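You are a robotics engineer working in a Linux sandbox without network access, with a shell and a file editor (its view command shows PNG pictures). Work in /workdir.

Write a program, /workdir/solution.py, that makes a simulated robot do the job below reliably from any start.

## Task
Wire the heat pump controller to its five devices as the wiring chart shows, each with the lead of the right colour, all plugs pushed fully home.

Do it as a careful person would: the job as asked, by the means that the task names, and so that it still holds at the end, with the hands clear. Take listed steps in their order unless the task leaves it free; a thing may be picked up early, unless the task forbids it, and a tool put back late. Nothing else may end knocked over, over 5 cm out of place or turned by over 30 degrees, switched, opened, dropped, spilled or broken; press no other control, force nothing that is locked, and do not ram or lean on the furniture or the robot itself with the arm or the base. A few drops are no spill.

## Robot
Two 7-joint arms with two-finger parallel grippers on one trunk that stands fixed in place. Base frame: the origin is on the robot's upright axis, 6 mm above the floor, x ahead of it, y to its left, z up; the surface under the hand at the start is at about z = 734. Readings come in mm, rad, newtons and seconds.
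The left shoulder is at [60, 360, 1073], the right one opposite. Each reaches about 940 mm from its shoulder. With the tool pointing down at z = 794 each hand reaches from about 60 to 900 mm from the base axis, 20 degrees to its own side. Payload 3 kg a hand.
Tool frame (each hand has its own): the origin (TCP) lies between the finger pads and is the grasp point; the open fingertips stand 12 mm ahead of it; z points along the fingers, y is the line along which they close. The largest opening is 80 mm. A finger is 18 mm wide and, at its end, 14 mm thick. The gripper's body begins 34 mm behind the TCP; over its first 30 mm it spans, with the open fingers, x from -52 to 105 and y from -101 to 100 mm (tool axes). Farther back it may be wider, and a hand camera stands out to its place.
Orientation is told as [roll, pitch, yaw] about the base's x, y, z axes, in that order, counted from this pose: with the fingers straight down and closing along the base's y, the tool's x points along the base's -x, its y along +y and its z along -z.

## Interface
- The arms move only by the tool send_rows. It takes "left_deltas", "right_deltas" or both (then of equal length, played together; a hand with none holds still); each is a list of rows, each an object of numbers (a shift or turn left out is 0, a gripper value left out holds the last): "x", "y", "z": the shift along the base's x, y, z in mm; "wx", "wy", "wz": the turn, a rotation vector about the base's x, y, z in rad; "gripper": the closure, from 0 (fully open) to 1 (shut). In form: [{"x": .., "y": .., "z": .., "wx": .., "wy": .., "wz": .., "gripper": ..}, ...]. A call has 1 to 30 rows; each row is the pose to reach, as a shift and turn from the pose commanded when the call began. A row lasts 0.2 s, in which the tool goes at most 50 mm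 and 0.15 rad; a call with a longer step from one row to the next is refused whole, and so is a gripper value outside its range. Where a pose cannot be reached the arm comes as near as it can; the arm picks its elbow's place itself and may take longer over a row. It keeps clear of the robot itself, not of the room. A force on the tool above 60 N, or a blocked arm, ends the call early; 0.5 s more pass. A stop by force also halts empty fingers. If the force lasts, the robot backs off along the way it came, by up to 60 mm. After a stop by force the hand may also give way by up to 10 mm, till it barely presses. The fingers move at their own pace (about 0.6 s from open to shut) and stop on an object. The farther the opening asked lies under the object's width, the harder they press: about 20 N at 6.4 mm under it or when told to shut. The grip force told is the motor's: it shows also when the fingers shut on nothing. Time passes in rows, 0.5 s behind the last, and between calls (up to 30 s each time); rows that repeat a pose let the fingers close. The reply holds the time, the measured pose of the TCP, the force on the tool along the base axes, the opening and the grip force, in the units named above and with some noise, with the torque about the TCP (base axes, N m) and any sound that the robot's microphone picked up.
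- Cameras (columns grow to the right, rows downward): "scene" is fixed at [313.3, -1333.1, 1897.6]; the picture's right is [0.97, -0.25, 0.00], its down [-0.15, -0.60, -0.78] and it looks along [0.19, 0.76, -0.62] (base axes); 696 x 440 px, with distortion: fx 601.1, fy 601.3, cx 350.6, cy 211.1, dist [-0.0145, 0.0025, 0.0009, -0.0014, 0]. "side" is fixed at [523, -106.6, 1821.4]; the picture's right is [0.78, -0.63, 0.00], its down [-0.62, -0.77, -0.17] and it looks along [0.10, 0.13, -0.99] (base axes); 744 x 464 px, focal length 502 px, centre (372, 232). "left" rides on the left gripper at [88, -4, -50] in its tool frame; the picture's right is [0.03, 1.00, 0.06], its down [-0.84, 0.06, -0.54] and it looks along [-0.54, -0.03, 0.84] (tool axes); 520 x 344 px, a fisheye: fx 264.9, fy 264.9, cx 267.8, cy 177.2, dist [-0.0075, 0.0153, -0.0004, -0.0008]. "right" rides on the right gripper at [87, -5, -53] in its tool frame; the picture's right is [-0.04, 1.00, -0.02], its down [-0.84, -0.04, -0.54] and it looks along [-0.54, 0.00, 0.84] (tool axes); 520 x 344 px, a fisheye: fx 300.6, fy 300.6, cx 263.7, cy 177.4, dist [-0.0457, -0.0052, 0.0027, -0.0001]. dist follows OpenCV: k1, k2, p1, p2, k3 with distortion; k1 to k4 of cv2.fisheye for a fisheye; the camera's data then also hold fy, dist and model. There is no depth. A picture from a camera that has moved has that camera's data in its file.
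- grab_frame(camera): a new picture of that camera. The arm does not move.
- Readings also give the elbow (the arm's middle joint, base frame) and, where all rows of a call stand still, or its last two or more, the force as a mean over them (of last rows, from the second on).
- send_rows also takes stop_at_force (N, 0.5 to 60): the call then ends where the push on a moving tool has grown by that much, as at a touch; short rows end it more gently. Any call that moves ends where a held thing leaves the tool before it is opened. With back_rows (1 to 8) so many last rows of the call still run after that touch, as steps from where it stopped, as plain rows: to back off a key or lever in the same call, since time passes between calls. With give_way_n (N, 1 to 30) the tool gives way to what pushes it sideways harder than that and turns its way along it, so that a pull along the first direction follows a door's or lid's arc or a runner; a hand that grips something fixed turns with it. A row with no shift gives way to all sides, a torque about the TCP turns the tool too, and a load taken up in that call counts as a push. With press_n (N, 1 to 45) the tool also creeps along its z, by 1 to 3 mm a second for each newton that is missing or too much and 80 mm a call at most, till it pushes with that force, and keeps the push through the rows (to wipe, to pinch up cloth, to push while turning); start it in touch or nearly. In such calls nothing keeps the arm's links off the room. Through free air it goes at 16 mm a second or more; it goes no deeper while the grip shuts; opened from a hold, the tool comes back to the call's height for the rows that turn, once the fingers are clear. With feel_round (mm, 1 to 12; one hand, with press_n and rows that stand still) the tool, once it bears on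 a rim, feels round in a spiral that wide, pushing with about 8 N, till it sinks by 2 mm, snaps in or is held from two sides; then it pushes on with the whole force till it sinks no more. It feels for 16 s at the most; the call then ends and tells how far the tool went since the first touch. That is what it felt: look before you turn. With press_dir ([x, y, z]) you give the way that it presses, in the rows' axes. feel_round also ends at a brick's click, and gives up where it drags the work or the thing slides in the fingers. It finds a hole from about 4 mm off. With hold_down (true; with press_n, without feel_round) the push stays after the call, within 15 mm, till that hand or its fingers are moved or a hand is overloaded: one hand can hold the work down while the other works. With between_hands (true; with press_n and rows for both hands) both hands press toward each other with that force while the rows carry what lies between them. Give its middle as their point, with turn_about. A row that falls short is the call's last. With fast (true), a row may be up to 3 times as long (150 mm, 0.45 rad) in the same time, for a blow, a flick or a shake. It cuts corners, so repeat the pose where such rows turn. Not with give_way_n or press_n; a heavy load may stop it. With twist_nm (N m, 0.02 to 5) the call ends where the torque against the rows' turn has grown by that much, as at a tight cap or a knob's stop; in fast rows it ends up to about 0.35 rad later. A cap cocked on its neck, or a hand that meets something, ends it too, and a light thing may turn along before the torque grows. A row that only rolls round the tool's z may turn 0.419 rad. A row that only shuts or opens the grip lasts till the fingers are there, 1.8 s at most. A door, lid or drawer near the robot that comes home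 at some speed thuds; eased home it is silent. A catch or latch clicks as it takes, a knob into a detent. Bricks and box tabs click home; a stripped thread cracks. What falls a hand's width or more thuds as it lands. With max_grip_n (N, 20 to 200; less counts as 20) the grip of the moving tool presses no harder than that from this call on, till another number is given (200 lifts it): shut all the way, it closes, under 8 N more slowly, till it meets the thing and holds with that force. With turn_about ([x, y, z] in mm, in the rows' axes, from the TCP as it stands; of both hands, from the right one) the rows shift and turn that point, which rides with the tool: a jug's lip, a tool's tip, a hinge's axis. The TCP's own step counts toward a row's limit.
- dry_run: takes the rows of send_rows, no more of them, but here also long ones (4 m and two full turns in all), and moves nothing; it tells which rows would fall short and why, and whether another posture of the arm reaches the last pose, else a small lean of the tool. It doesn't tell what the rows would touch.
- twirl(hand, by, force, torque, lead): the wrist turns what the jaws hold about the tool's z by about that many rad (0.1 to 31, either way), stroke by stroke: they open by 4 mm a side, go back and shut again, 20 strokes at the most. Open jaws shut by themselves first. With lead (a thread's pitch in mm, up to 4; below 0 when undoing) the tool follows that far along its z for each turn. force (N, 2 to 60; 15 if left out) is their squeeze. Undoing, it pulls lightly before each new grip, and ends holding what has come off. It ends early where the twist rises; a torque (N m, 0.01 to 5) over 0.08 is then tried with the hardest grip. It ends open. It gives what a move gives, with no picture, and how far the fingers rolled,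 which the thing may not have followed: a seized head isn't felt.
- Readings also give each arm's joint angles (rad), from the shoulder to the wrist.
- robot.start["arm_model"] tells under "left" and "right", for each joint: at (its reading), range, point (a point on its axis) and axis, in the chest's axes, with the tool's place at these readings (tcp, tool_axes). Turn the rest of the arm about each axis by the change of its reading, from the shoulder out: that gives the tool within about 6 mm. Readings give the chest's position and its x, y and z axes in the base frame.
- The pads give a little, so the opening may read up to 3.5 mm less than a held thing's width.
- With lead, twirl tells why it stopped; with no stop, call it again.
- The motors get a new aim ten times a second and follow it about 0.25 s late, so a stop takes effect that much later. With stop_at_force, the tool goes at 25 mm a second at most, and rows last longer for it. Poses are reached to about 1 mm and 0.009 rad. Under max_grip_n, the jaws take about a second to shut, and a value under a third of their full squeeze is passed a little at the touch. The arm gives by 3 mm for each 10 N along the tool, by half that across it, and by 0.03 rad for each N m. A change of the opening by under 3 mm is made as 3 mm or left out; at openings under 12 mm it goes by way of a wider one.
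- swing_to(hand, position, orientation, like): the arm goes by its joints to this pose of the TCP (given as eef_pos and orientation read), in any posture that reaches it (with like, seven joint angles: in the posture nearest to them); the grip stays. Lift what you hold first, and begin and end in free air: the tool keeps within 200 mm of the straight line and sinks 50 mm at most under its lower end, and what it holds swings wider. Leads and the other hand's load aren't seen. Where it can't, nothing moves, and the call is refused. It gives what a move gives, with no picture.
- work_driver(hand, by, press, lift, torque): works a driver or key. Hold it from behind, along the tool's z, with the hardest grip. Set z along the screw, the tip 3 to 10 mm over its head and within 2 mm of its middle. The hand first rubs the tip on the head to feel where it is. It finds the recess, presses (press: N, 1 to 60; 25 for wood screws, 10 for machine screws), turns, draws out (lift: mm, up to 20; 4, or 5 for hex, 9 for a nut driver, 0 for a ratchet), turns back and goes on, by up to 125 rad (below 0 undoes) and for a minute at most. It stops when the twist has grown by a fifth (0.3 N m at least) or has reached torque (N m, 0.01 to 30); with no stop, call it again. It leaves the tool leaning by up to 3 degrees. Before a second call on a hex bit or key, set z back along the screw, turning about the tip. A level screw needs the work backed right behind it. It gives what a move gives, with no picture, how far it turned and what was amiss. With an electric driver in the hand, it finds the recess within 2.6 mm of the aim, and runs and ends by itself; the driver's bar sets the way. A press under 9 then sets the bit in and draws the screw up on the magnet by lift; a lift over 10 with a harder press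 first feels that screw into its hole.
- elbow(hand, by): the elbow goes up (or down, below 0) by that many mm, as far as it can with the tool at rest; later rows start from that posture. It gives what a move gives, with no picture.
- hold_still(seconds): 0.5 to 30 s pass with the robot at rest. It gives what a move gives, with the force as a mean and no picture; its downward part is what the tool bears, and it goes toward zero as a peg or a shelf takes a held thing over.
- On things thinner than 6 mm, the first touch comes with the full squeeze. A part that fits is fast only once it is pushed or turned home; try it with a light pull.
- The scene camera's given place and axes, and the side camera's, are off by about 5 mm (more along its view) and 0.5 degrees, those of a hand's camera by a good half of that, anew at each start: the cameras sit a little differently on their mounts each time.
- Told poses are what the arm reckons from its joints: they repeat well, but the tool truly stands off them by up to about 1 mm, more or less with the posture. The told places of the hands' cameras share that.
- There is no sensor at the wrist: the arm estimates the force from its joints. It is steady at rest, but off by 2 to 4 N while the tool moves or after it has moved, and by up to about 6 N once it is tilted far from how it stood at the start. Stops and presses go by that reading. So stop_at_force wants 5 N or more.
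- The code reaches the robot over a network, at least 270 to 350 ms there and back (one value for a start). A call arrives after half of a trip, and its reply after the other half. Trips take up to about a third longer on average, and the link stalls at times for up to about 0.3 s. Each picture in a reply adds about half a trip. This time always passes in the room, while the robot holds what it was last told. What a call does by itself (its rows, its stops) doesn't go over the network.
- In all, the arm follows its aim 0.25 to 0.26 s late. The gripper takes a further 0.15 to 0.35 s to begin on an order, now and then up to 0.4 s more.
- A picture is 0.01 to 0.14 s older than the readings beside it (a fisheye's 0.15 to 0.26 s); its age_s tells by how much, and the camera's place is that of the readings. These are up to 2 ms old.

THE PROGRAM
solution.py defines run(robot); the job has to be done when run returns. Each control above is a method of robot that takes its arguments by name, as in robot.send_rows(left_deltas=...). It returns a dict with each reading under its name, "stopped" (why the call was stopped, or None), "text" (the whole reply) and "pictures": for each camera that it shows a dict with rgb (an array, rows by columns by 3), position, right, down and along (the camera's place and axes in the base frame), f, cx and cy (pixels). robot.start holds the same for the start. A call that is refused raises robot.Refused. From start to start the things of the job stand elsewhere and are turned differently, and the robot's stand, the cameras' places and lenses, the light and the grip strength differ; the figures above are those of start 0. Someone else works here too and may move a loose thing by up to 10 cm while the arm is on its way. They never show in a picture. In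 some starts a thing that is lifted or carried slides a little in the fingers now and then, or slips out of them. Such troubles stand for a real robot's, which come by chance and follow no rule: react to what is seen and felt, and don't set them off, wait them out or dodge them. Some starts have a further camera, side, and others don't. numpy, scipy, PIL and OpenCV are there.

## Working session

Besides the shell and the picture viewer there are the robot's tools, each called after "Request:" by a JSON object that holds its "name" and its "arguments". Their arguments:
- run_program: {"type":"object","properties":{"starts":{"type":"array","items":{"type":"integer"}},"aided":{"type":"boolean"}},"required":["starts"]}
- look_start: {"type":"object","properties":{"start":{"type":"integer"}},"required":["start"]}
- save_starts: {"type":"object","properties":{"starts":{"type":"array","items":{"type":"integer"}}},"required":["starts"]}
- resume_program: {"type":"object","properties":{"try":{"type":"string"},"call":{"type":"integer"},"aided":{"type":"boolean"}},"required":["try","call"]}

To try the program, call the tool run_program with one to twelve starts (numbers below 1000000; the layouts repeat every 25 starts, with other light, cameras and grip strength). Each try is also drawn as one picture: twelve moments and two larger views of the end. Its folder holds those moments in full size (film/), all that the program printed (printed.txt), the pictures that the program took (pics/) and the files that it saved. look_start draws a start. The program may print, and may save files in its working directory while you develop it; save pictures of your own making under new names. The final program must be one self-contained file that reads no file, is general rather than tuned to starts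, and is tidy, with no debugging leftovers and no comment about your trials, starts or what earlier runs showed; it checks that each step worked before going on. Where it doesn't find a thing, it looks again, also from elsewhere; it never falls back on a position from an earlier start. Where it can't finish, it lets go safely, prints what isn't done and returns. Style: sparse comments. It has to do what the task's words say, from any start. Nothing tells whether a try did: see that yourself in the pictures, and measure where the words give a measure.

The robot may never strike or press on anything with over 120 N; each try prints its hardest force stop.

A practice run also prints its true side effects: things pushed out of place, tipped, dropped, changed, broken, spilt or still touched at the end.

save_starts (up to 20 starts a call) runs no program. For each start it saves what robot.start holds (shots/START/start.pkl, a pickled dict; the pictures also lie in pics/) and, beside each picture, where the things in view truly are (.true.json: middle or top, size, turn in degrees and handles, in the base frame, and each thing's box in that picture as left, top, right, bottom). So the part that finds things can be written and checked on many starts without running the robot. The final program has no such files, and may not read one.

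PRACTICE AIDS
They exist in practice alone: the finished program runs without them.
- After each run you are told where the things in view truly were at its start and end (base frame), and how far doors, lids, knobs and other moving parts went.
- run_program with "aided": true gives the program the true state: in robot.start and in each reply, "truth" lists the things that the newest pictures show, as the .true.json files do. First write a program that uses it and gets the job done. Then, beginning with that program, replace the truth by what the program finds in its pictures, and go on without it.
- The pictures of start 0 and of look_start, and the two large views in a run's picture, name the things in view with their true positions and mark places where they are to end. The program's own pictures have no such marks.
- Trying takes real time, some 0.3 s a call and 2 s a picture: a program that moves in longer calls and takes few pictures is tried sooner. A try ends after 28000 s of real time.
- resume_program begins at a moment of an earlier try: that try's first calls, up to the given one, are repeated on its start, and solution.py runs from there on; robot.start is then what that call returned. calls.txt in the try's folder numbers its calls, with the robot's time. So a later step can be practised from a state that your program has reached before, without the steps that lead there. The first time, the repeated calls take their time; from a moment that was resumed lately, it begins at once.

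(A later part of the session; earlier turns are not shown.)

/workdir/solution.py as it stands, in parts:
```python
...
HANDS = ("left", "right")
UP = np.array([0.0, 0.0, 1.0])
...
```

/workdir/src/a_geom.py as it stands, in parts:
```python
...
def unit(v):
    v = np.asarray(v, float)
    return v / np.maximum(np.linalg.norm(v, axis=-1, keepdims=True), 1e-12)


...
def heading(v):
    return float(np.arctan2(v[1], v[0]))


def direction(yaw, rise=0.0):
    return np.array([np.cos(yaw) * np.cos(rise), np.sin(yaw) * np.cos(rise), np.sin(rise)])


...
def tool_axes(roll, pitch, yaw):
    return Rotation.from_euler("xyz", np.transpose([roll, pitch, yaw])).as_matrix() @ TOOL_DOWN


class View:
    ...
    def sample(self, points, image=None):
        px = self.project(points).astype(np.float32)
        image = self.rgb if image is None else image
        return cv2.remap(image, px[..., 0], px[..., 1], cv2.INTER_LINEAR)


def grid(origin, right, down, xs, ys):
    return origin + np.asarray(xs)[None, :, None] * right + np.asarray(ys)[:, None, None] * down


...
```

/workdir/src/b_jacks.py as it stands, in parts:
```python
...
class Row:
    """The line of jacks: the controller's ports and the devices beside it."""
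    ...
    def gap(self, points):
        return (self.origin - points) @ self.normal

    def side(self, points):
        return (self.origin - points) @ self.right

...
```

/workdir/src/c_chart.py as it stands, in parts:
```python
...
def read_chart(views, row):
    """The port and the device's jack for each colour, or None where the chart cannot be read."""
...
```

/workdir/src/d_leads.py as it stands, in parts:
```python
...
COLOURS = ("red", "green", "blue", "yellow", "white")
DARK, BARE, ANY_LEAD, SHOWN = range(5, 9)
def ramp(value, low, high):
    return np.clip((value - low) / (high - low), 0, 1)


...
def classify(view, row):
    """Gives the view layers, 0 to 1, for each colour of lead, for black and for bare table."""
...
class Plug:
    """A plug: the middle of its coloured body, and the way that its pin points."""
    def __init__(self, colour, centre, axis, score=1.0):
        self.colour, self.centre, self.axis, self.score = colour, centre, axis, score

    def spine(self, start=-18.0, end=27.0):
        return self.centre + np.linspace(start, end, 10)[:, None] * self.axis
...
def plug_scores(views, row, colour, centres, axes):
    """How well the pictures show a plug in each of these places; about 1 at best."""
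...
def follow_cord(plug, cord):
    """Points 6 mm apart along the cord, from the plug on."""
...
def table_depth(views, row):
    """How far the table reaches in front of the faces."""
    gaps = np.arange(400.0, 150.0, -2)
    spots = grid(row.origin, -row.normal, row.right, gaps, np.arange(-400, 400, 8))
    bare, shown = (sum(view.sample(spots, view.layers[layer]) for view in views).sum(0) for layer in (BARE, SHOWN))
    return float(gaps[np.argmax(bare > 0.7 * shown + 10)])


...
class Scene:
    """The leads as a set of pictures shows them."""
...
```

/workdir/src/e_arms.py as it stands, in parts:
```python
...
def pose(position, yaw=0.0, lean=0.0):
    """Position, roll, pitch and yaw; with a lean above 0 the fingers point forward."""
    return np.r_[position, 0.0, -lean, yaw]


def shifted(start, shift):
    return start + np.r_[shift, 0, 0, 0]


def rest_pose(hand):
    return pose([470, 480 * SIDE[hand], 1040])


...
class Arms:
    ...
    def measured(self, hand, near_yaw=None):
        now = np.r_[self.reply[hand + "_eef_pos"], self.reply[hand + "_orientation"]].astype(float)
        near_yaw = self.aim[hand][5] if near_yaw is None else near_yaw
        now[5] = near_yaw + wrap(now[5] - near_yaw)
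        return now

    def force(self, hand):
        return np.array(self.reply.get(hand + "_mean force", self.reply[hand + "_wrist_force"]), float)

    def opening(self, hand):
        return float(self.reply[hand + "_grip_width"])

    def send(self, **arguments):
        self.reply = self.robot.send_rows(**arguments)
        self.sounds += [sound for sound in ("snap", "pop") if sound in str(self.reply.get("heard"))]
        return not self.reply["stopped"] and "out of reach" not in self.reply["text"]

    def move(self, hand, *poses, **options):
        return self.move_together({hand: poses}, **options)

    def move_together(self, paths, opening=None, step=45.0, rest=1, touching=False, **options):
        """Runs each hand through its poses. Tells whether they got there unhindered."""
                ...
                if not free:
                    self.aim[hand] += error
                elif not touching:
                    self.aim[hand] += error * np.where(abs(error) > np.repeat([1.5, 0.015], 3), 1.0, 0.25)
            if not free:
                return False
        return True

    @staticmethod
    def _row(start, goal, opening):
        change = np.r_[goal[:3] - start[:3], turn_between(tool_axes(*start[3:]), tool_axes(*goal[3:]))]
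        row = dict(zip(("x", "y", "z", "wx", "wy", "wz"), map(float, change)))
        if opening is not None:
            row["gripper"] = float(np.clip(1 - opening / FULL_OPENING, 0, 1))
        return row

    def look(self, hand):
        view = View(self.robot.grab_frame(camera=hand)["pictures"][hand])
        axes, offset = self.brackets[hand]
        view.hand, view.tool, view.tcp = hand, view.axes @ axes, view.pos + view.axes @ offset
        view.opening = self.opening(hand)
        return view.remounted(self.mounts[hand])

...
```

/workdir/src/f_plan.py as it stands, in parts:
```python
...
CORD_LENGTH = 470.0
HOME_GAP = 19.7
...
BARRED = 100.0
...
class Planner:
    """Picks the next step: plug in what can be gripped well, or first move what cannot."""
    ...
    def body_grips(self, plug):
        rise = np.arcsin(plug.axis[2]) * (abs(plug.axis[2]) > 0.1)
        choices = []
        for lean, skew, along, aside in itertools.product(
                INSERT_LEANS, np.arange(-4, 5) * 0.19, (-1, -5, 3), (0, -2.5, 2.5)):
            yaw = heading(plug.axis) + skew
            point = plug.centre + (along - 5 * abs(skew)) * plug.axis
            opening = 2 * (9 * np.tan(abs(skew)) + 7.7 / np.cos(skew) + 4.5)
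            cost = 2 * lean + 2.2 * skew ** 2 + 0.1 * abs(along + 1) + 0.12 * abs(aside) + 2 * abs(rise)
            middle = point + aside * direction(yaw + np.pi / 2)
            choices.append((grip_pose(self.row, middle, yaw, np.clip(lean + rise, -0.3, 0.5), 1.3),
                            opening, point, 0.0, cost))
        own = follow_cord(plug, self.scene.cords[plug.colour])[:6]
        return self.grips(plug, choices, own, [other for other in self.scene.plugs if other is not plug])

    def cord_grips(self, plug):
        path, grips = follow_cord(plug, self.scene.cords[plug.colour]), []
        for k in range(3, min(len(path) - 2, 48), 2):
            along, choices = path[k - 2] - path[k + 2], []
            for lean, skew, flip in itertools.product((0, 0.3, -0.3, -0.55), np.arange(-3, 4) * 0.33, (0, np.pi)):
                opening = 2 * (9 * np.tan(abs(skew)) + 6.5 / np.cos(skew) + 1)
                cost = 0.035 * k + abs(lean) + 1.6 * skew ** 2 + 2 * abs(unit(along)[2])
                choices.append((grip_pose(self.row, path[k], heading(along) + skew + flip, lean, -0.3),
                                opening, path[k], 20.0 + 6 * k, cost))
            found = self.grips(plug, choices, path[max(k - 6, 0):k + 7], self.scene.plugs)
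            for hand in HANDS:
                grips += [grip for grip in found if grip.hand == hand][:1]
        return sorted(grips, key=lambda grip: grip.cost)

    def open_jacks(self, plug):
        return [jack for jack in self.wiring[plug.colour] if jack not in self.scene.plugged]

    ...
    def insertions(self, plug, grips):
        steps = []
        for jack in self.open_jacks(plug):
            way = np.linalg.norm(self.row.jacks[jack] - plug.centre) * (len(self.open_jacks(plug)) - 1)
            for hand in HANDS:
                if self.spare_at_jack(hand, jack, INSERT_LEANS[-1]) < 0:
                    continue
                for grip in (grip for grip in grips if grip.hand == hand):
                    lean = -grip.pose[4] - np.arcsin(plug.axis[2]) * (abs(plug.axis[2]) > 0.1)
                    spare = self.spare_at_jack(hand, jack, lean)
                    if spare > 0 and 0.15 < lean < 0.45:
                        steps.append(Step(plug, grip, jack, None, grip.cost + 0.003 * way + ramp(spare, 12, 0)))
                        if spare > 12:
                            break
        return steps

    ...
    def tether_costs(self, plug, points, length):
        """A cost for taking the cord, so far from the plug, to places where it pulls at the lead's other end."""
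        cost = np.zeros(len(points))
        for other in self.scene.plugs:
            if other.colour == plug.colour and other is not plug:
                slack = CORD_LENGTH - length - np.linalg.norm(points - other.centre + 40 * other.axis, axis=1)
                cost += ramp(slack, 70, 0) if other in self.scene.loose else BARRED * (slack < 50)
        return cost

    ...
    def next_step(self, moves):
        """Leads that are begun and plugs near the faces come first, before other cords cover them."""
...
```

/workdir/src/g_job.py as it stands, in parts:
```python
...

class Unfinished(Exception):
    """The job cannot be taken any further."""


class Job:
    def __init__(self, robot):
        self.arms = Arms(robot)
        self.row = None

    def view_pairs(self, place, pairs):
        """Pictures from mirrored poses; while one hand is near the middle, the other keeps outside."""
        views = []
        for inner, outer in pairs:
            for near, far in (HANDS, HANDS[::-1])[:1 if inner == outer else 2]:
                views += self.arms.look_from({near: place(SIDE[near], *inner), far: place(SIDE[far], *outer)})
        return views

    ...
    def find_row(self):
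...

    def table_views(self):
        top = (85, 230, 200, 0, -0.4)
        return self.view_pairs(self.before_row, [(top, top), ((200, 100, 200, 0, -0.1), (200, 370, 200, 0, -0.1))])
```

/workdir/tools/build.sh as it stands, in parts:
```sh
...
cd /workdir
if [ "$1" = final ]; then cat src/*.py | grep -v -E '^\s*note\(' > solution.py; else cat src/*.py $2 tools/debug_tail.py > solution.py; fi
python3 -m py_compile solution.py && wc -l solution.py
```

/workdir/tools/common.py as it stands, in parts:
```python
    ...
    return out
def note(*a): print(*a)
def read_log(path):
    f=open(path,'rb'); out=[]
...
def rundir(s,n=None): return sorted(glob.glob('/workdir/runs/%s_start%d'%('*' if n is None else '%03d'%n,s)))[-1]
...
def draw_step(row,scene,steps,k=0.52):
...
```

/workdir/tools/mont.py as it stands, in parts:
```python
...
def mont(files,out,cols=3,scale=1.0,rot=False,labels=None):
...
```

View /workdir/tmp/a.png

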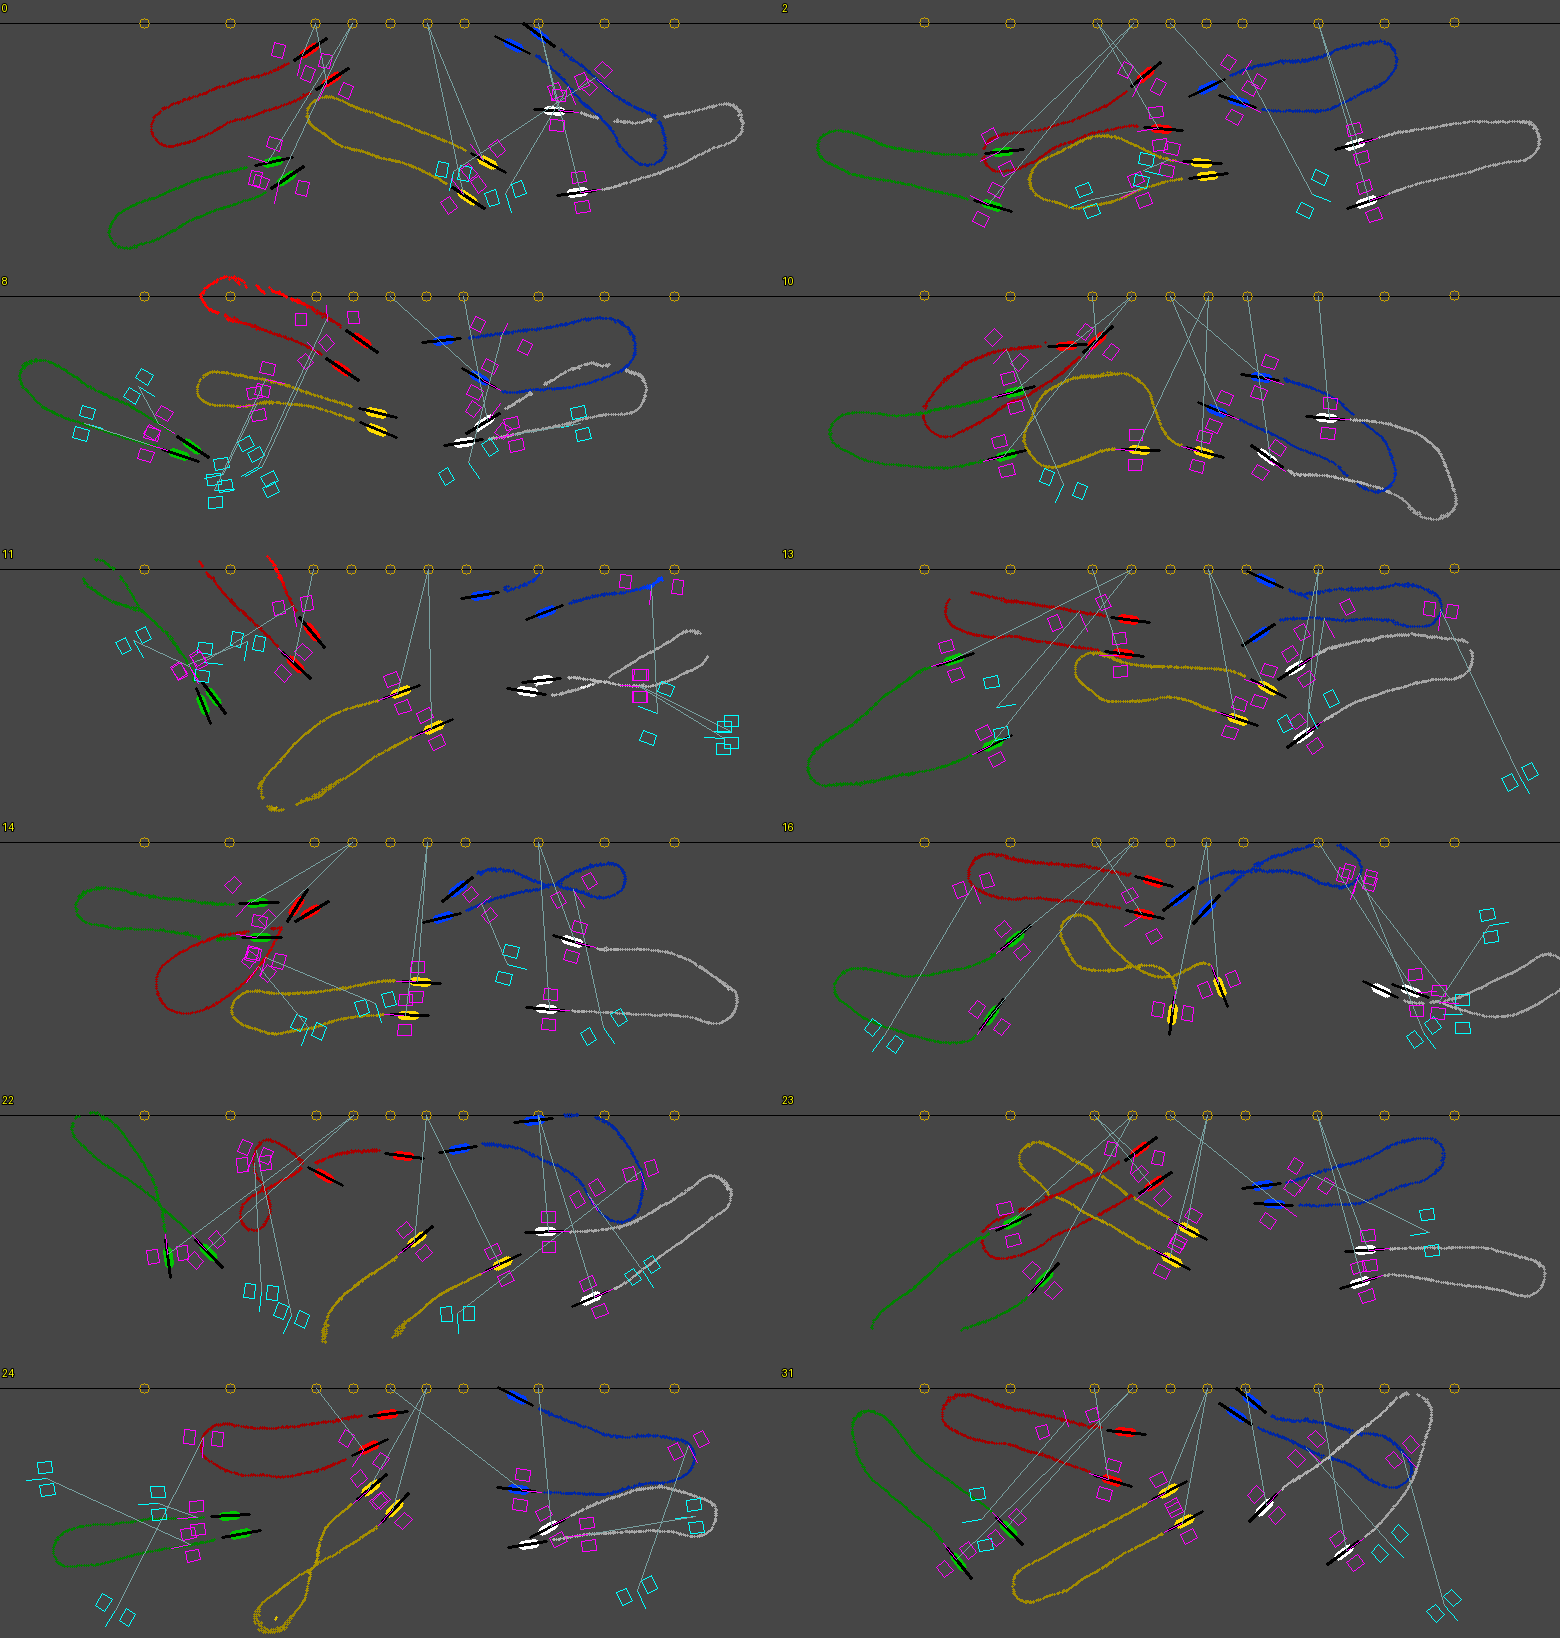

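```bash
cd /workdir && python3 - <<'E'
s=open('src/f_plan.py').read()
s=s.replace('''        path, grips = follow_cord(plug, self.scene.cords[plug.colour]), []
        for k in range(3, min(len(path) - 2, 48), 2):
            along, choices = path[k - 2] - path[k + 2], []
''','''        path, grips = self.scene.path(plug), []
        mates = [self.scene.path(other) for other in self.mates(plug)]
        for k in range(3, min(len(path) - 2, 48), 2):
            along, choices = path[k - 2] - path[k + 2], []
            doubled = any(np.linalg.norm(mate[:64 - k] - path[k], axis=1).min() < 10 for mate in mates)
''')
s=s.replace("2 * abs(unit(along)[2])\n","2 * abs(unit(along)[2]) + 2 * doubled\n")
s=s.replace("follow_cord(plug, self.scene.cords[plug.colour])","self.scene.path(plug)")
s=s.replace('''    def open_jacks(self, plug):''','''    def mates(self, plug):
        return [other for other in self.scene.plugs if other.colour == plug.colour and other is not plug]

    def open_jacks(self, plug):''')
s=s.replace('''        for other in self.scene.plugs:
            if other.colour == plug.colour and other is not plug:
                slack = CORD_LENGTH - length - np.linalg.norm(points - other.centre + 40 * other.axis, axis=1)
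                cost += ramp(slack, 70, 0) if other in self.scene.loose else BARRED * (slack < 50)
''','''        for mate in self.mates(plug):
            slack = CORD_LENGTH - length - np.linalg.norm(points - mate.centre + 40 * mate.axis, axis=1)
            cost += ramp(slack, 70, 0) if mate in self.scene.loose else BARRED * (slack < 50)
''')
s=s.replace("np.arcsin(plug.axis[2]) * (abs(plug.axis[2]) > 0.1)","plug.rise").replace("-grip.pose[4] - np.arcsin(plug.axis[2])","-grip.pose[4] - plug.rise")
open('src/f_plan.py','w').write(s)
s=open('src/d_leads.py').read()
s=s.replace('''        self.colour, self.centre, self.axis, self.score = colour, centre, axis, score
''','''        self.colour, self.centre, self.axis, self.score = colour, centre, axis, score
        self.rise = float(np.arcsin(axis[2])) if abs(axis[2]) > 0.1 else 0.0
''')
s+='''
    def path(self, plug):
        return follow_cord(plug, self.cords[plug.colour])
'''
open('src/d_leads.py','w').write(s)

s=open('src/g_job.py').read()
a=s.index("    def table_views")
s=s[:a]+'''    def look_at_table(self):
        top = (70, 230, 215, 0, -0.36)
        views = self.view_pairs(self.before_row, [(top, top), ((200, 100, 230, 0, 0.0), (135, 380, 220, 0, -0.15))])
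        views = [classify(view, self.row) for view in views]
        self.row.depth = self.row.depth or table_depth(views, self.row)
        return Scene(views, self.row, self.wiring)

    def above(self, start, height, gap=-np.inf):
        """The pose brought to a height over the table, and at least so far from the faces."""
        back = max(gap - self.row.gap(start[:3]), 0)
        return shifted(start, (self.row.table + height - start[2]) * UP - back * self.row.normal)

    def still_there(self, step):
        view = classify(self.arms.look(step.grip.hand), self.row)
        if step.grip.length:
            spots = grid(step.grip.point, direction(0), direction(np.pi / 2), np.arange(-2, 3), np.arange(-2, 3))
            return view.sample(spots, view.layers[COLOURS.index(step.plug.colour)] - view.layers[SHOWN]).max() > -0.5
        centres = step.plug.centre + np.array(list(itertools.product((-2, -1, 0, 1, 2), (-2, -1, 0, 1, 2), (0,))))
        scores = plug_scores([view], self.row, step.plug.colour, centres, np.tile(step.plug.axis, (len(centres), 1)))
        note('  pre-grasp score', scores.max().round(2), centres[scores.argmax()] - step.plug.centre)
        return scores.max() > 0.45 * step.plug.score

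    def pick(self, step):
        arms, grip, hand = self.arms, step.grip, step.grip.hand
        idle = HANDS[1 - HANDS.index(hand)]
        height = grip.pose[2] - self.row.table
        way_in = [self.above(grip.pose, 160, 115), self.above(grip.pose, max(height + 40, 115))]
        if not arms.move_together({hand: way_in, idle: [rest_pose(idle)]}, opening=grip.opening, rest=2):
            return False
        if not self.still_there(step) or not arms.move(hand, self.above(grip.pose, height + 24), step=30):
            return False
        if not arms.move(hand, grip.pose, step=5, rest=0, stop_at_force=10, touching=True):
            note('  touched early', arms.aim[hand][2] - grip.pose[2], arms.force(hand))
            if arms.aim[hand][2] > grip.pose[2] + 4:
                return False
        note('  down', arms.measured(hand) - grip.pose, arms.force(hand), arms.opening(hand))
        arms.move(hand, opening=0, rest=2, touching=True)
        note('  gripped', arms.opening(hand))
        if grip.length:
            return 0.5 < arms.opening(hand) < 10
        return abs(arms.opening(hand) - 13.6 * self.row.scale) < 2.2

    def lift(self, hand):
        start = self.arms.aim[hand]
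        clear = max(start[2] - self.row.table + 30, 70)
        return [self.above(start, clear), self.above(start, max(clear, CARRY_HEIGHT), 115)]

    def let_go(self, hand, opening):
        arms = self.arms
        arms.move(hand, opening=opening, rest=2, touching=True)
        start = arms.aim[hand]
        arms.move(hand, self.above(start, max(start[2] - self.row.table + 20, 110)), self.above(start, 190, 115))

    def set_down(self, step):
        arms, hand, row = self.arms, step.grip.hand, self.row
        if step.grip.length:
            start, pull = arms.aim[hand], unit((step.target[:3] - step.plug.centre) * [1, 1, 0])
            height = max(np.clip(0.5 * step.grip.length, 35, 110), start[2] - row.table + 15)
            swung = np.r_[step.plug.centre + 0.9 * step.grip.length * pull, (start[3:] + step.target[3:]) / 2]
            path = [self.above(start, height), self.above(start, height, min(row.gap(start[:3]) + 40, 105)),
                    self.above(swung, height, min(row.gap(step.target[:3]), 105)),
                    self.above(shifted(step.target, -0.1 * step.grip.length * pull), height)]
        else:
            path = self.lift(hand) + [self.above(step.target, CARRY_HEIGHT, 115), self.above(step.target, 60)]
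        return arms.move(hand, *path, step.target, step=25)

    def plug_in(self, step):
        arms, hand, row, grip = self.arms, step.grip.hand, self.row, step.grip
        lean = -grip.pose[4] - step.plug.rise
        held = (grip.point - grip.pose[:3]) @ tool_axes(*grip.pose[3:]) * [1, 0, 1]
        behind = (step.plug.centre - grip.point) @ step.plug.axis
        home = pose(row.jacks[step.jack] - (HOME_GAP * row.scale + behind) * row.normal + 0.7 * UP, row.yaw, lean)
        home = shifted(home, -tool_axes(*home[3:]) @ held)
        ready = shifted(home, -26 * row.normal)
        if not arms.move(hand, *self.lift(hand), self.above(ready, CARRY_HEIGHT, 115), self.above(ready, 85, 60), ready,
                         step=30, rest=2):
            return False
        note('inhand', arms.look(hand).opening, held, lean, behind, arms.measured(hand) - ready)
        arms.sounds.clear()
        arms.move(hand, shifted(home, -16 * row.normal), step=5)
        arms.move(hand, shifted(home, 3 * row.normal), step=3, rest=0, stop_at_force=14, touching=True)
        note('  pushed', (arms.measured(hand) - home)[:3] @ row.normal, arms.force(hand), arms.sounds)
        search = {} if "snap" in arms.sounds else {"feel_round": 5}
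        arms.press(hand, row.normal, SEATING_FORCE, **search)
        short = (home - arms.aim[hand])[:3] @ row.normal
        note('  pressed', -short, arms.force(hand), arms.sounds, arms.opening(hand))
        if "snap" in arms.sounds or short < 2:
            return True
        back = shifted(arms.aim[hand], -25 * row.normal)
        arms.move(hand, back, self.above(back, 70, 100), self.above(back, 20, 125), step=20)
        return False

    def take(self, step):
        done = self.pick(step) and (self.set_down(step) if step.jack is None else self.plug_in(step))
        self.let_go(step.grip.hand, max(self.arms.opening(step.grip.hand), 20 if step.grip.length else 26))
        return done

    def work(self):
        views = self.find_row()
        self.wiring = read_chart(views, self.row)
        setbacks, moves = [], collections.Counter()
        for _ in range(MOST_STEPS):
            scene = self.look_at_table()
            step = Planner(self.row, self.wiring, scene, setbacks).next_step(moves)
            note('scene', self, scene, step)
            if step is None:
                break
            done = self.take(step)
            note('  done' if done else '  FAILED')
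            if not done or step.jack is None:
                setbacks.append(step)
                moves[step.plug.colour] += 1


def run(robot):
    job = Job(robot)
    try:
        job.work()
    except Unfinished as reason:
        print("Not done:", reason)
    job.arms.move_together({hand: [rest_pose(hand)] for hand in HANDS})
'''
s=s.replace("class Unfinished","CARRY_HEIGHT = 110.0\nSEATING_FORCE = 28.0\nMOST_STEPS = 26\n\n\nclass Unfinished")
s=s.replace("        self.row = None\n","        self.row = self.wiring = None\n")
open('src/g_job.py','w').write(s)

s=open('src/e_arms.py').read()
s=s.replace('''    @staticmethod
    def _row(''','''    def press(self, hand, way, force, **options):
        self.send(**{hand + "_deltas": [{}] * 5}, press_n=force, press_dir=list(map(float, way)), **options)
        self.aim[hand] = self.measured(hand)

    @staticmethod
    def _row(''')
open('src/e_arms.py','w').write(s)
s=open('tools/debug_tail.py').read()
s=s.replace('''def note(*a):
''','''_scenes=[]
def note(*a):
    if a[0]=='scene':
        _,job,sc,st=a; row=job.row; P=lambda p:(p.colour,p.centre,p.axis,p.score)
        _scenes.append(dict(n=_spy.n,jacks=row.jacks,depth=row.depth,mounts=job.arms.mounts,wiring=job.wiring,cords=sc.cords,loose=[P(p) for p in sc.loose],plugged={j:P(p) for j,p in sc.plugged.items()},
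            step=st and (P(st.plug),tuple(st.grip),st.jack,st.target,st.cost)))
        _pickle.dump(_scenes,open('scenes.pkl','wb'))
        a=['STEP',len(_scenes)-1,'t=%.0f'%job.arms.reply['time_s'],'in',len(sc.plugged),'loose',len(sc.loose)]
        if st: a+=[st.plug.colour,'at gap %.0f side %.0f h %.0f hd %.0f rise %.2f'%(row.gap(st.plug.centre),row.side(st.plug.centre),st.plug.centre[2]-row.table,np.degrees(heading(st.plug.axis)-row.yaw),st.plug.rise),
            st.grip.hand,'jack %d'%st.jack if st.jack is not None else 'drag %.0f'%st.grip.length if st.grip.length else 'carry','cost %.1f/%.1f open %.0f lean %.2f'%(st.grip.cost,st.cost,st.grip.opening,-st.grip.pose[4])]
''')
open('tools/debug_tail.py','w').write(s)
E
tools/build.sh debug
```

```text
1199 solution.py
```

Request:
{"name": "run_program", "arguments": {"starts": [0,23,31], "aided": true}}

```text
start 0: the program ran to its end; ended at 576 s after 329 calls; force stops 0; side effects: none; picture: runs/010_start0/film.png
truly, at the start (base frame, mm): green lead middle [528.0, 237.0, 736.0]; green plug middle [580.0, 109.0, 741.0], turned -139.0 degrees; green plug middle [598.0, 129.0, 741.0], turned -162.0 degrees; red lead middle [662.0, 197.0, 737.0]; red plug middle [711.0, 66.0, 741.0], turned -142.0 degrees; red plug middle [746.0, 97.0, 741.0], turned -142.0 degrees; yellow lead middle [643.0, -7.0, 737.0]; yellow plug middle [578.0, -124.0, 741.0], turned 153.0 degrees; yellow plug middle [625.0, -144.0, 741.0], turned 157.0 degrees; blue lead middle [715.0, -286.0, 738.0]; blue plug middle [778.0, -158.0, 741.0], turned -18.0 degrees; blue plug middle [795.0, -191.0, 741.0], turned -30.0 degrees; white lead middle [681.0, -367.0, 737.0]; white plug middle [599.0, -260.0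, 741.0], turned 14.0 degrees; white plug middle [701.0, -220.0, 742.0], turned 3.0 degrees; spray can middle [926.0, 324.0, 834.0], turned 134.0 degrees
truly, at the end (base frame, mm): green lead middle [587.0, 16.0, 687.0]; green plug middle [542.0, 1.0, 484.0], turned -163.0 degrees; green plug middle [770.0, 46.0, 777.0], turned -84.0 degrees; red lead middle [648.0, 165.0, 755.0]; red plug middle [753.0, 202.0, 777.0], turned -84.0 degrees; red plug middle [765.0, 94.0, 777.0], turned -85.0 degrees; yellow lead middle [753.0, -208.0, 760.0]; yellow plug middle [814.0, -364.0, 777.0], turned -84.0 degrees; yellow plug middle [780.0, -49.0, 777.0], turned -83.0 degrees; blue lead middle [664.0, 144.0, 767.0]; blue plug middle [742.0, 312.0, 777.0], turned -89.0 degrees; blue plug middle [775.0, -1.0, 777.0], turned 96.0 degrees; white lead middle [610.0, -218.0, 688.0]; white plug middle [559.0, -224.0, 486.0], turned 10.0 degrees; white plug middle [795.0, -190.0, 777.0], turned -84.0 degrees

start 23: the program ran to its end; ended at 789 s after 395 calls; force stops 0; side effects: hp white lead a on the floor; hp white lead b on the floor; picture: runs/010_start23/film.png
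truly, at the start (base frame, mm): green lead middle [523.0, 304.0, 741.0]; green plug middle [560.0, 172.0, 748.0], turned -131.0 degrees; green plug middle [630.0, 214.0, 749.0], turned -154.0 degrees; red lead middle [640.0, 161.0, 745.0]; red plug middle [684.0, 34.0, 749.0], turned -149.0 degrees; red plug middle [727.0, 53.0, 749.0], turned -147.0 degrees; yellow lead middle [669.0, 116.0, 745.0]; yellow plug middle [584.0, 9.0, 748.0], turned 153.0 degrees; yellow plug middle [623.0, -12.0, 748.0], turned 151.0 degrees; blue lead middle [700.0, -239.0, 744.0]; blue plug middle [660.0, -117.0, 748.0], turned -2.0 degrees; blue plug middle [683.0, -101.0, 748.0], turned 9.0 degrees; white lead middle [584.0, -366.0, 744.0]; white plug middle [562.0, -229.0, 748.0], turned 18.0 degrees; white plug middle [603.0, -236.0, 748.0], turned 5.0 degrees
truly, at the end (base frame, mm): green lead middle [664.0, -120.0, 761.0]; green plug middle [755.0, 66.0, 785.0], turned -87.0 degrees; green plug middle [759.0, -258.0, 784.0], turned -87.0 degrees; red lead middle [672.0, 88.0, 765.0]; red plug middle [751.0, 221.0, 785.0], turned -85.0 degrees; red plug middle [754.0, 114.0, 784.0], turned -87.0 degrees; yellow lead middle [660.0, -184.0, 760.0]; yellow plug middle [764.0, -347.0, 784.0], turned -90.0 degrees; yellow plug middle [755.0, -31.0, 786.0], turned -88.0 degrees; blue lead middle [650.0, 167.0, 765.0]; blue plug middle [745.0, 332.0, 787.0], turned -80.0 degrees; blue plug middle [756.0, 18.0, 785.0], turned -90.0 degrees; white lead middle [499.0, -248.0, 4.0]; white plug middle [455.0, -375.0, 8.0], turned 163.0 degrees; white plug middle [386.0, -335.0, 8.0], turned 128.0 degrees

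start 31: the program ran to its end; ended at 626 s after 353 calls; force stops 0; side effects: hp white lead a on the floor; hp white lead b on the floor; picture: runs/010_start31/film.png
truly, at the start (base frame, mm): green lead middle [659.0, 252.0, 746.0]; green plug middle [546.0, 187.0, 750.0], turned 129.0 degrees; green plug middle [589.0, 123.0, 750.0], turned 134.0 degrees; red lead middle [719.0, 113.0, 746.0]; red plug middle [655.0, -9.0, 750.0], turned 160.0 degrees; red plug middle [717.0, -25.0, 750.0], turned 172.0 degrees; yellow lead middle [559.0, 25.0, 746.0]; yellow plug middle [605.0, -103.0, 750.0], turned -151.0 degrees; yellow plug middle [643.0, -82.0, 750.0], turned -151.0 degrees; blue lead middle [704.0, -296.0, 746.0]; blue plug middle [743.0, -163.0, 750.0], turned -30.0 degrees; blue plug middle [761.0, -183.0, 750.0], turned -36.0 degrees; white lead middle [690.0, -344.0, 747.0]; white plug middle [567.0, -305.0, 750.0], turned 37.0 degrees; white plug middle [623.0, -202.0, 750.0], turned 47.0 degrees; spray can middle [951.0, 253.0, 843.0], turned 67.0 degrees
truly, at the end (base frame, mm): green lead middle [692.0, -166.0, 784.0]; green plug middle [759.0, -32.0, 786.0], turned -88.0 degrees; green plug middle [764.0, -354.0, 787.0], turned 97.0 degrees; red lead middle [629.0, 55.0, 764.0]; red plug middle [758.0, 18.0, 786.0], turned -92.0 degrees; red plug middle [756.0, 126.0, 786.0], turned -90.0 degrees; yellow lead middle [689.0, -245.0, 788.0]; yellow plug middle [766.0, -444.0, 787.0], turned -92.0 degrees; yellow plug middle [761.0, -128.0, 786.0], turned -90.0 degrees; blue lead middle [694.0, 33.0, 790.0]; blue plug middle [755.0, 234.0, 787.0], turned -87.0 degrees; blue plug middle [760.0, -80.0, 787.0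], turned -90.0 degrees; white lead middle [597.0, -399.0, 8.0]; white plug middle [449.0, -392.0, 10.0], turned -79.0 degrees; white plug middle [503.0, -509.0, 10.0], turned -67.0 degrees
```

```bash
cd /workdir && cat >> tools/common.py <<'E'
def load_scenes(d):
    out=[]
    for q in pickle.load(open(d+'/scenes.pkl','rb')):
        row=Row(q['jacks']); row.depth=q['depth']; sc=Scene.__new__(Scene); sc.cords=q['cords']; sc.loose=[Plug(*p) for p in q['loose']]; sc.plugged={j:Plug(*p) for j,p in q['plugged'].items()}
        st=q['step']; st=st and Step(min(sc.plugs,key=lambda p:np.linalg.norm(p.centre-st[0][1])) if sc.plugs else Plug(*st[0]),Grip(*st[1]),*st[2:])
        out.append((row,sc,st,q))
    return out
E
cat > tools/seq.py <<'E'
exec(open('/workdir/tools/common.py').read())
d=rundir(int(sys.argv[1])); Q=load_scenes(d)
a,b=(int(sys.argv[2]),int(sys.argv[3])+1) if len(sys.argv)>3 else (0,len(Q))
Q=Q[a:b]; cols=3 if len(Q)>4 else 2
mont([draw_step(r,sc,[st],1.5/cols) for r,sc,st,q in Q],sys.argv[4] if len(sys.argv)>4 else '/workdir/tmp/a.png',cols,1,labels=['%d call %d'%(a+i,q[3]['n']) for i,q in enumerate(Q)])
E
grep -v -E "jackfit" runs/010_start0/out.txt | cut -c1-170 | head -64; python3 tools/seq.py 0
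```

```text
[29 12s] chart ('red', 'green', 'blue', 'yellow', 'white') [0 1 2 3 4] [1 3 0 4 2] [0.95 0.96 0.97 0.97 0.94] [0.76 0.73 0.86 0.71 0.66] [0.32 0.51 0.58 0.55 0.49]
[29 14s] chart ('red', 'green', 'blue', 'yellow', 'white') [0 1 2 3 4] [1 3 0 4 2] [0.95 0.94 0.95 0.97 0.94] [0.79 0.75 0.85 0.72 0.67] [0.47 0.53 0.59 0.54 0.5 ]
[38 16s] options [('r', 'I', 1.3), ('r', 'I', 2.9), ('g', 'I', 2.6), ('g', 'I', 1.8), ('b', 'D', 2.6), ('b', 'D', 3.0), ('y', 'I', 1.7), ('y', 'I', 1.6), ('w', 'I', 1.1),
[38 16s] STEP 0 t=56 in 0 loose 10 blue at gap 17 side -196 h 7 hd 53 rise 0.00 right drag 86 cost 0.7/3.0 open 15 lean 0.30
      [42] ["stopped in row 4 (right hand): the force on the tool changed by as much as was asked; the commanded pose now lies on the row's line, as far along as the tool
[42 16s]   touched early 16.889408992624908 [-1.3 -1.1  0.6]
[44 16s]   FAILED
[53 18s] options [('r', 'I', 2.7), ('r', 'I', 1.3), ('g', 'I', 2.5), ('g', 'I', 1.8), ('b', 'D', 2.7), ('b', 'D', 3.2), ('y', 'I', 1.7), ('y', 'I', 1.6), ('w', 'I', 1.1),
[53 18s] STEP 1 t=79 in 0 loose 10 red at gap 36 side 105 h 7 hd -56 rise 0.00 left jack 2 cost 2.5/2.7 open 47 lean 0.34
[55 18s]   pre-grasp score 1.2 [0. 1. 0.]
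[57 18s]   down [ 0.16  0.19 -0.2   0.    0.    0.  ] [ 0.6 -0.4 -1.9] 47.6
[58 18s]   gripped 12.9
[60 18s] inhand 13.1 [ 0.   -0.    8.62] 0.34 8.8 [0.46 0.53 0.27 0.   0.   0.  ]
      [62] ["stopped in row 5 (left hand): the force on the tool changed by as much as was asked; the commanded pose now lies on the row's line, as far along as the tool 
[62 18s]   pushed -11.783658273593696 [-0.1  0.6  0.2] []
      [63] ['the left tool went since the first touch: [28.4, 2.5, 0.7]', 'heard: snap', 'stopped in row 5 (left hand): it sank and bears again, or is held from two sides
[63 18s]   pressed 20.5243427065067 [-13.66  -0.35  -0.01] ['snap'] 13.1
[65 18s]   done
[74 22s] options [('r', 'D', 4.1), ('g', 'D', 2.4), ('g', 'D', 2.5), ('b', 'D', 2.6), ('b', 'D', 3.1), ('y', 'I', 1.7), ('y', 'I', 1.6), ('w', 'I', 1.1), ('w', 'I', 0.8)]
[74 22s] STEP 2 t=119 in 1 loose 9 red at gap 42 side 72 h 8 hd -21 rise 0.00 left drag 110 cost 1.2/4.1 open 22 lean 0.30
[78 22s]   down [0.41 0.43 1.49 0.   0.   0.  ] [-0.2  2.9  5.1] 21.9
[79 22s]   gripped 3.0
[82 22s]   done
[91 25s] options [('r', 'I', 1.3), ('g', 'D', 2.2), ('g', 'D', 2.4), ('b', 'D', 2.7), ('b', 'D', 3.2), ('y', 'I', 1.7), ('y', 'I', 1.6), ('w', 'I', 1.1), ('w', 'I', 0.8)]
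[91 25s] STEP 3 t=148 in 1 loose 9 red at gap 146 side 109 h 8 hd 9 rise 0.00 left jack 1 cost 1.3/1.3 open 33 lean 0.34
[93 25s]   pre-grasp score 1.16 [0. 0. 0.]
[95 25s]   down [-0.1   0.46 -0.1   0.    0.   -0.  ] [ 0.2  0.8 -1.2] 32.9
[96 25s]   gripped 13.3
[98 25s] inhand 13.3 [ 0.   -0.    8.57] 0.34 2.9000000000000155 [ 0.61  0.17  0.32 -0.01  0.    0.  ]
      [100] ['heard: snap']
[100 25s]   pushed -0.14178355560357295 [-8.2 -0.6 -1.1] ['snap']
[101 25s]   pressed 6.672774372304839 [-19.56   0.81   0.44] ['snap'] 13.3
[103 25s]   done
[112 27s] options [('g', 'D', 2.4), ('g', 'D', 2.5), ('b', 'D', 2.6), ('b', 'D', 2.9), ('y', 'I', 1.7), ('y', 'I', 1.6), ('w', 'I', 1.1), ('w', 'I', 0.8)]
[112 27s] STEP 4 t=184 in 2 loose 8 blue at gap 18 side -195 h 7 hd 53 rise 0.00 right drag 110 cost 0.7/2.9 open 22 lean -0.00
      [116] ["stopped in row 5 (right hand): the force on the tool changed by as much as was asked; the commanded pose now lies on the row's line, as far along as the too
[116 27s]   touched early 0.9131287220842523 [-0.2 -0.1  2.4]
[116 27s]   down [ 0.14 -0.65  0.91 -0.    0.    0.  ] [-0.2 -0.1  2.4] 21.9
[117 27s]   gripped 3.0
[120 27s]   done
[129 30s] options [('g', 'D', 2.4), ('g', 'D', 2.5), ('b', 'D', 3.1), ('b', 'D', 4.1), ('y', 'I', 1.7), ('y', 'I', 2.1), ('w', 'I', 1.2), ('w', 'I', 1.0)]
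[129 30s] STEP 5 t=214 in 2 loose 8 white at gap 167 side -164 h 7 hd 112 rise 0.00 right jack 7 cost 0.5/1.0 open 24 lean 0.18
[131 30s]   pre-grasp score 0.98 [0. 0. 0.]
[133 30s]   down [ 0.56 -0.03 -0.2   0.    0.   -0.  ] [ 0.  -0.2  0.7] 24.2
[134 30s]   gripped 13.3
      [135] ['heard: thud']
[137 30s] inhand 13.3 [ 0.   -0.    7.54] 0.18 1.0000000000000029 [ 0.26 -0.03 -0.18  0.    0.    0.  ]
      [139] ['heard: snap', "stopped in row 7 (right hand): the force on the tool changed by as much as was asked; the commanded pose now lies on the row's line, as far a
[139 30s]   pushed 0.1509274420754955 [-2.4 -1.7 -0.6] ['snap']
[140 30s]   pressed 5.374598880106647 [-18.66  -4.92   1.71] ['snap'] 13.3
[142 30s]   done
[151 32s] options [('g', 'D', 2.3), ('g', 'D', 2.5), ('b', 'I', 5.0), ('b', 'D', 5.9), ('y', 'I', 1.6), ('y', 'I', 2.0)]
[151 32s] STEP 6 t=255 in 3 loose 6 yellow at gap 180 side -127 h 7 hd -123 rise 0.00 right jack 5 cost 1.0/1.6 open 33 lean 0.18
[154 32s]   pre-grasp score 1.21 [-1.  0.  0.]
[156 32s]   down [ 0.15 -0.24 -0.   -0.   -0.   -0.  ] [-0.6 -0.8  1.2] 32.4
[157 32s]   gripped 13.3
[160 32s] inhand 13.3 [0.   0.   8.11] 0.18 2.9000000000000044 [ 0.21 -0.48  0.27  0.   -0.    0.  ]
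      [162] ['heard: snap', "stopped in row 7 (right hand): the force on the tool changed by as much as was asked; the commanded pose now lies on the row's line, as far a
[162 32s]   pushed -0.7604670201282391 [-2.1 -1.3 -2.2] ['snap']
[163 32s]   pressed 5.091761059164657 [-18.74  -6.04   0.55] ['snap'] 13.6
[165 32s]   done
[174 35s] options [('g', 'D', 2.4), ('g', 'D', 2.5), ('b', 'D', 4.2), ('b', 'D', 4.2), ('y', 'I', 0.6)]
[174 35s] STEP 7 t=303 in 4 loose 5 yellow at gap 253 side -111 h 8 hd -162 rise 0.00 right jack 9 cost 0.6/0.6 open 24 lean 0.18
[177 35s]   pre-grasp score 1.15 [1. 1. 0.]
```

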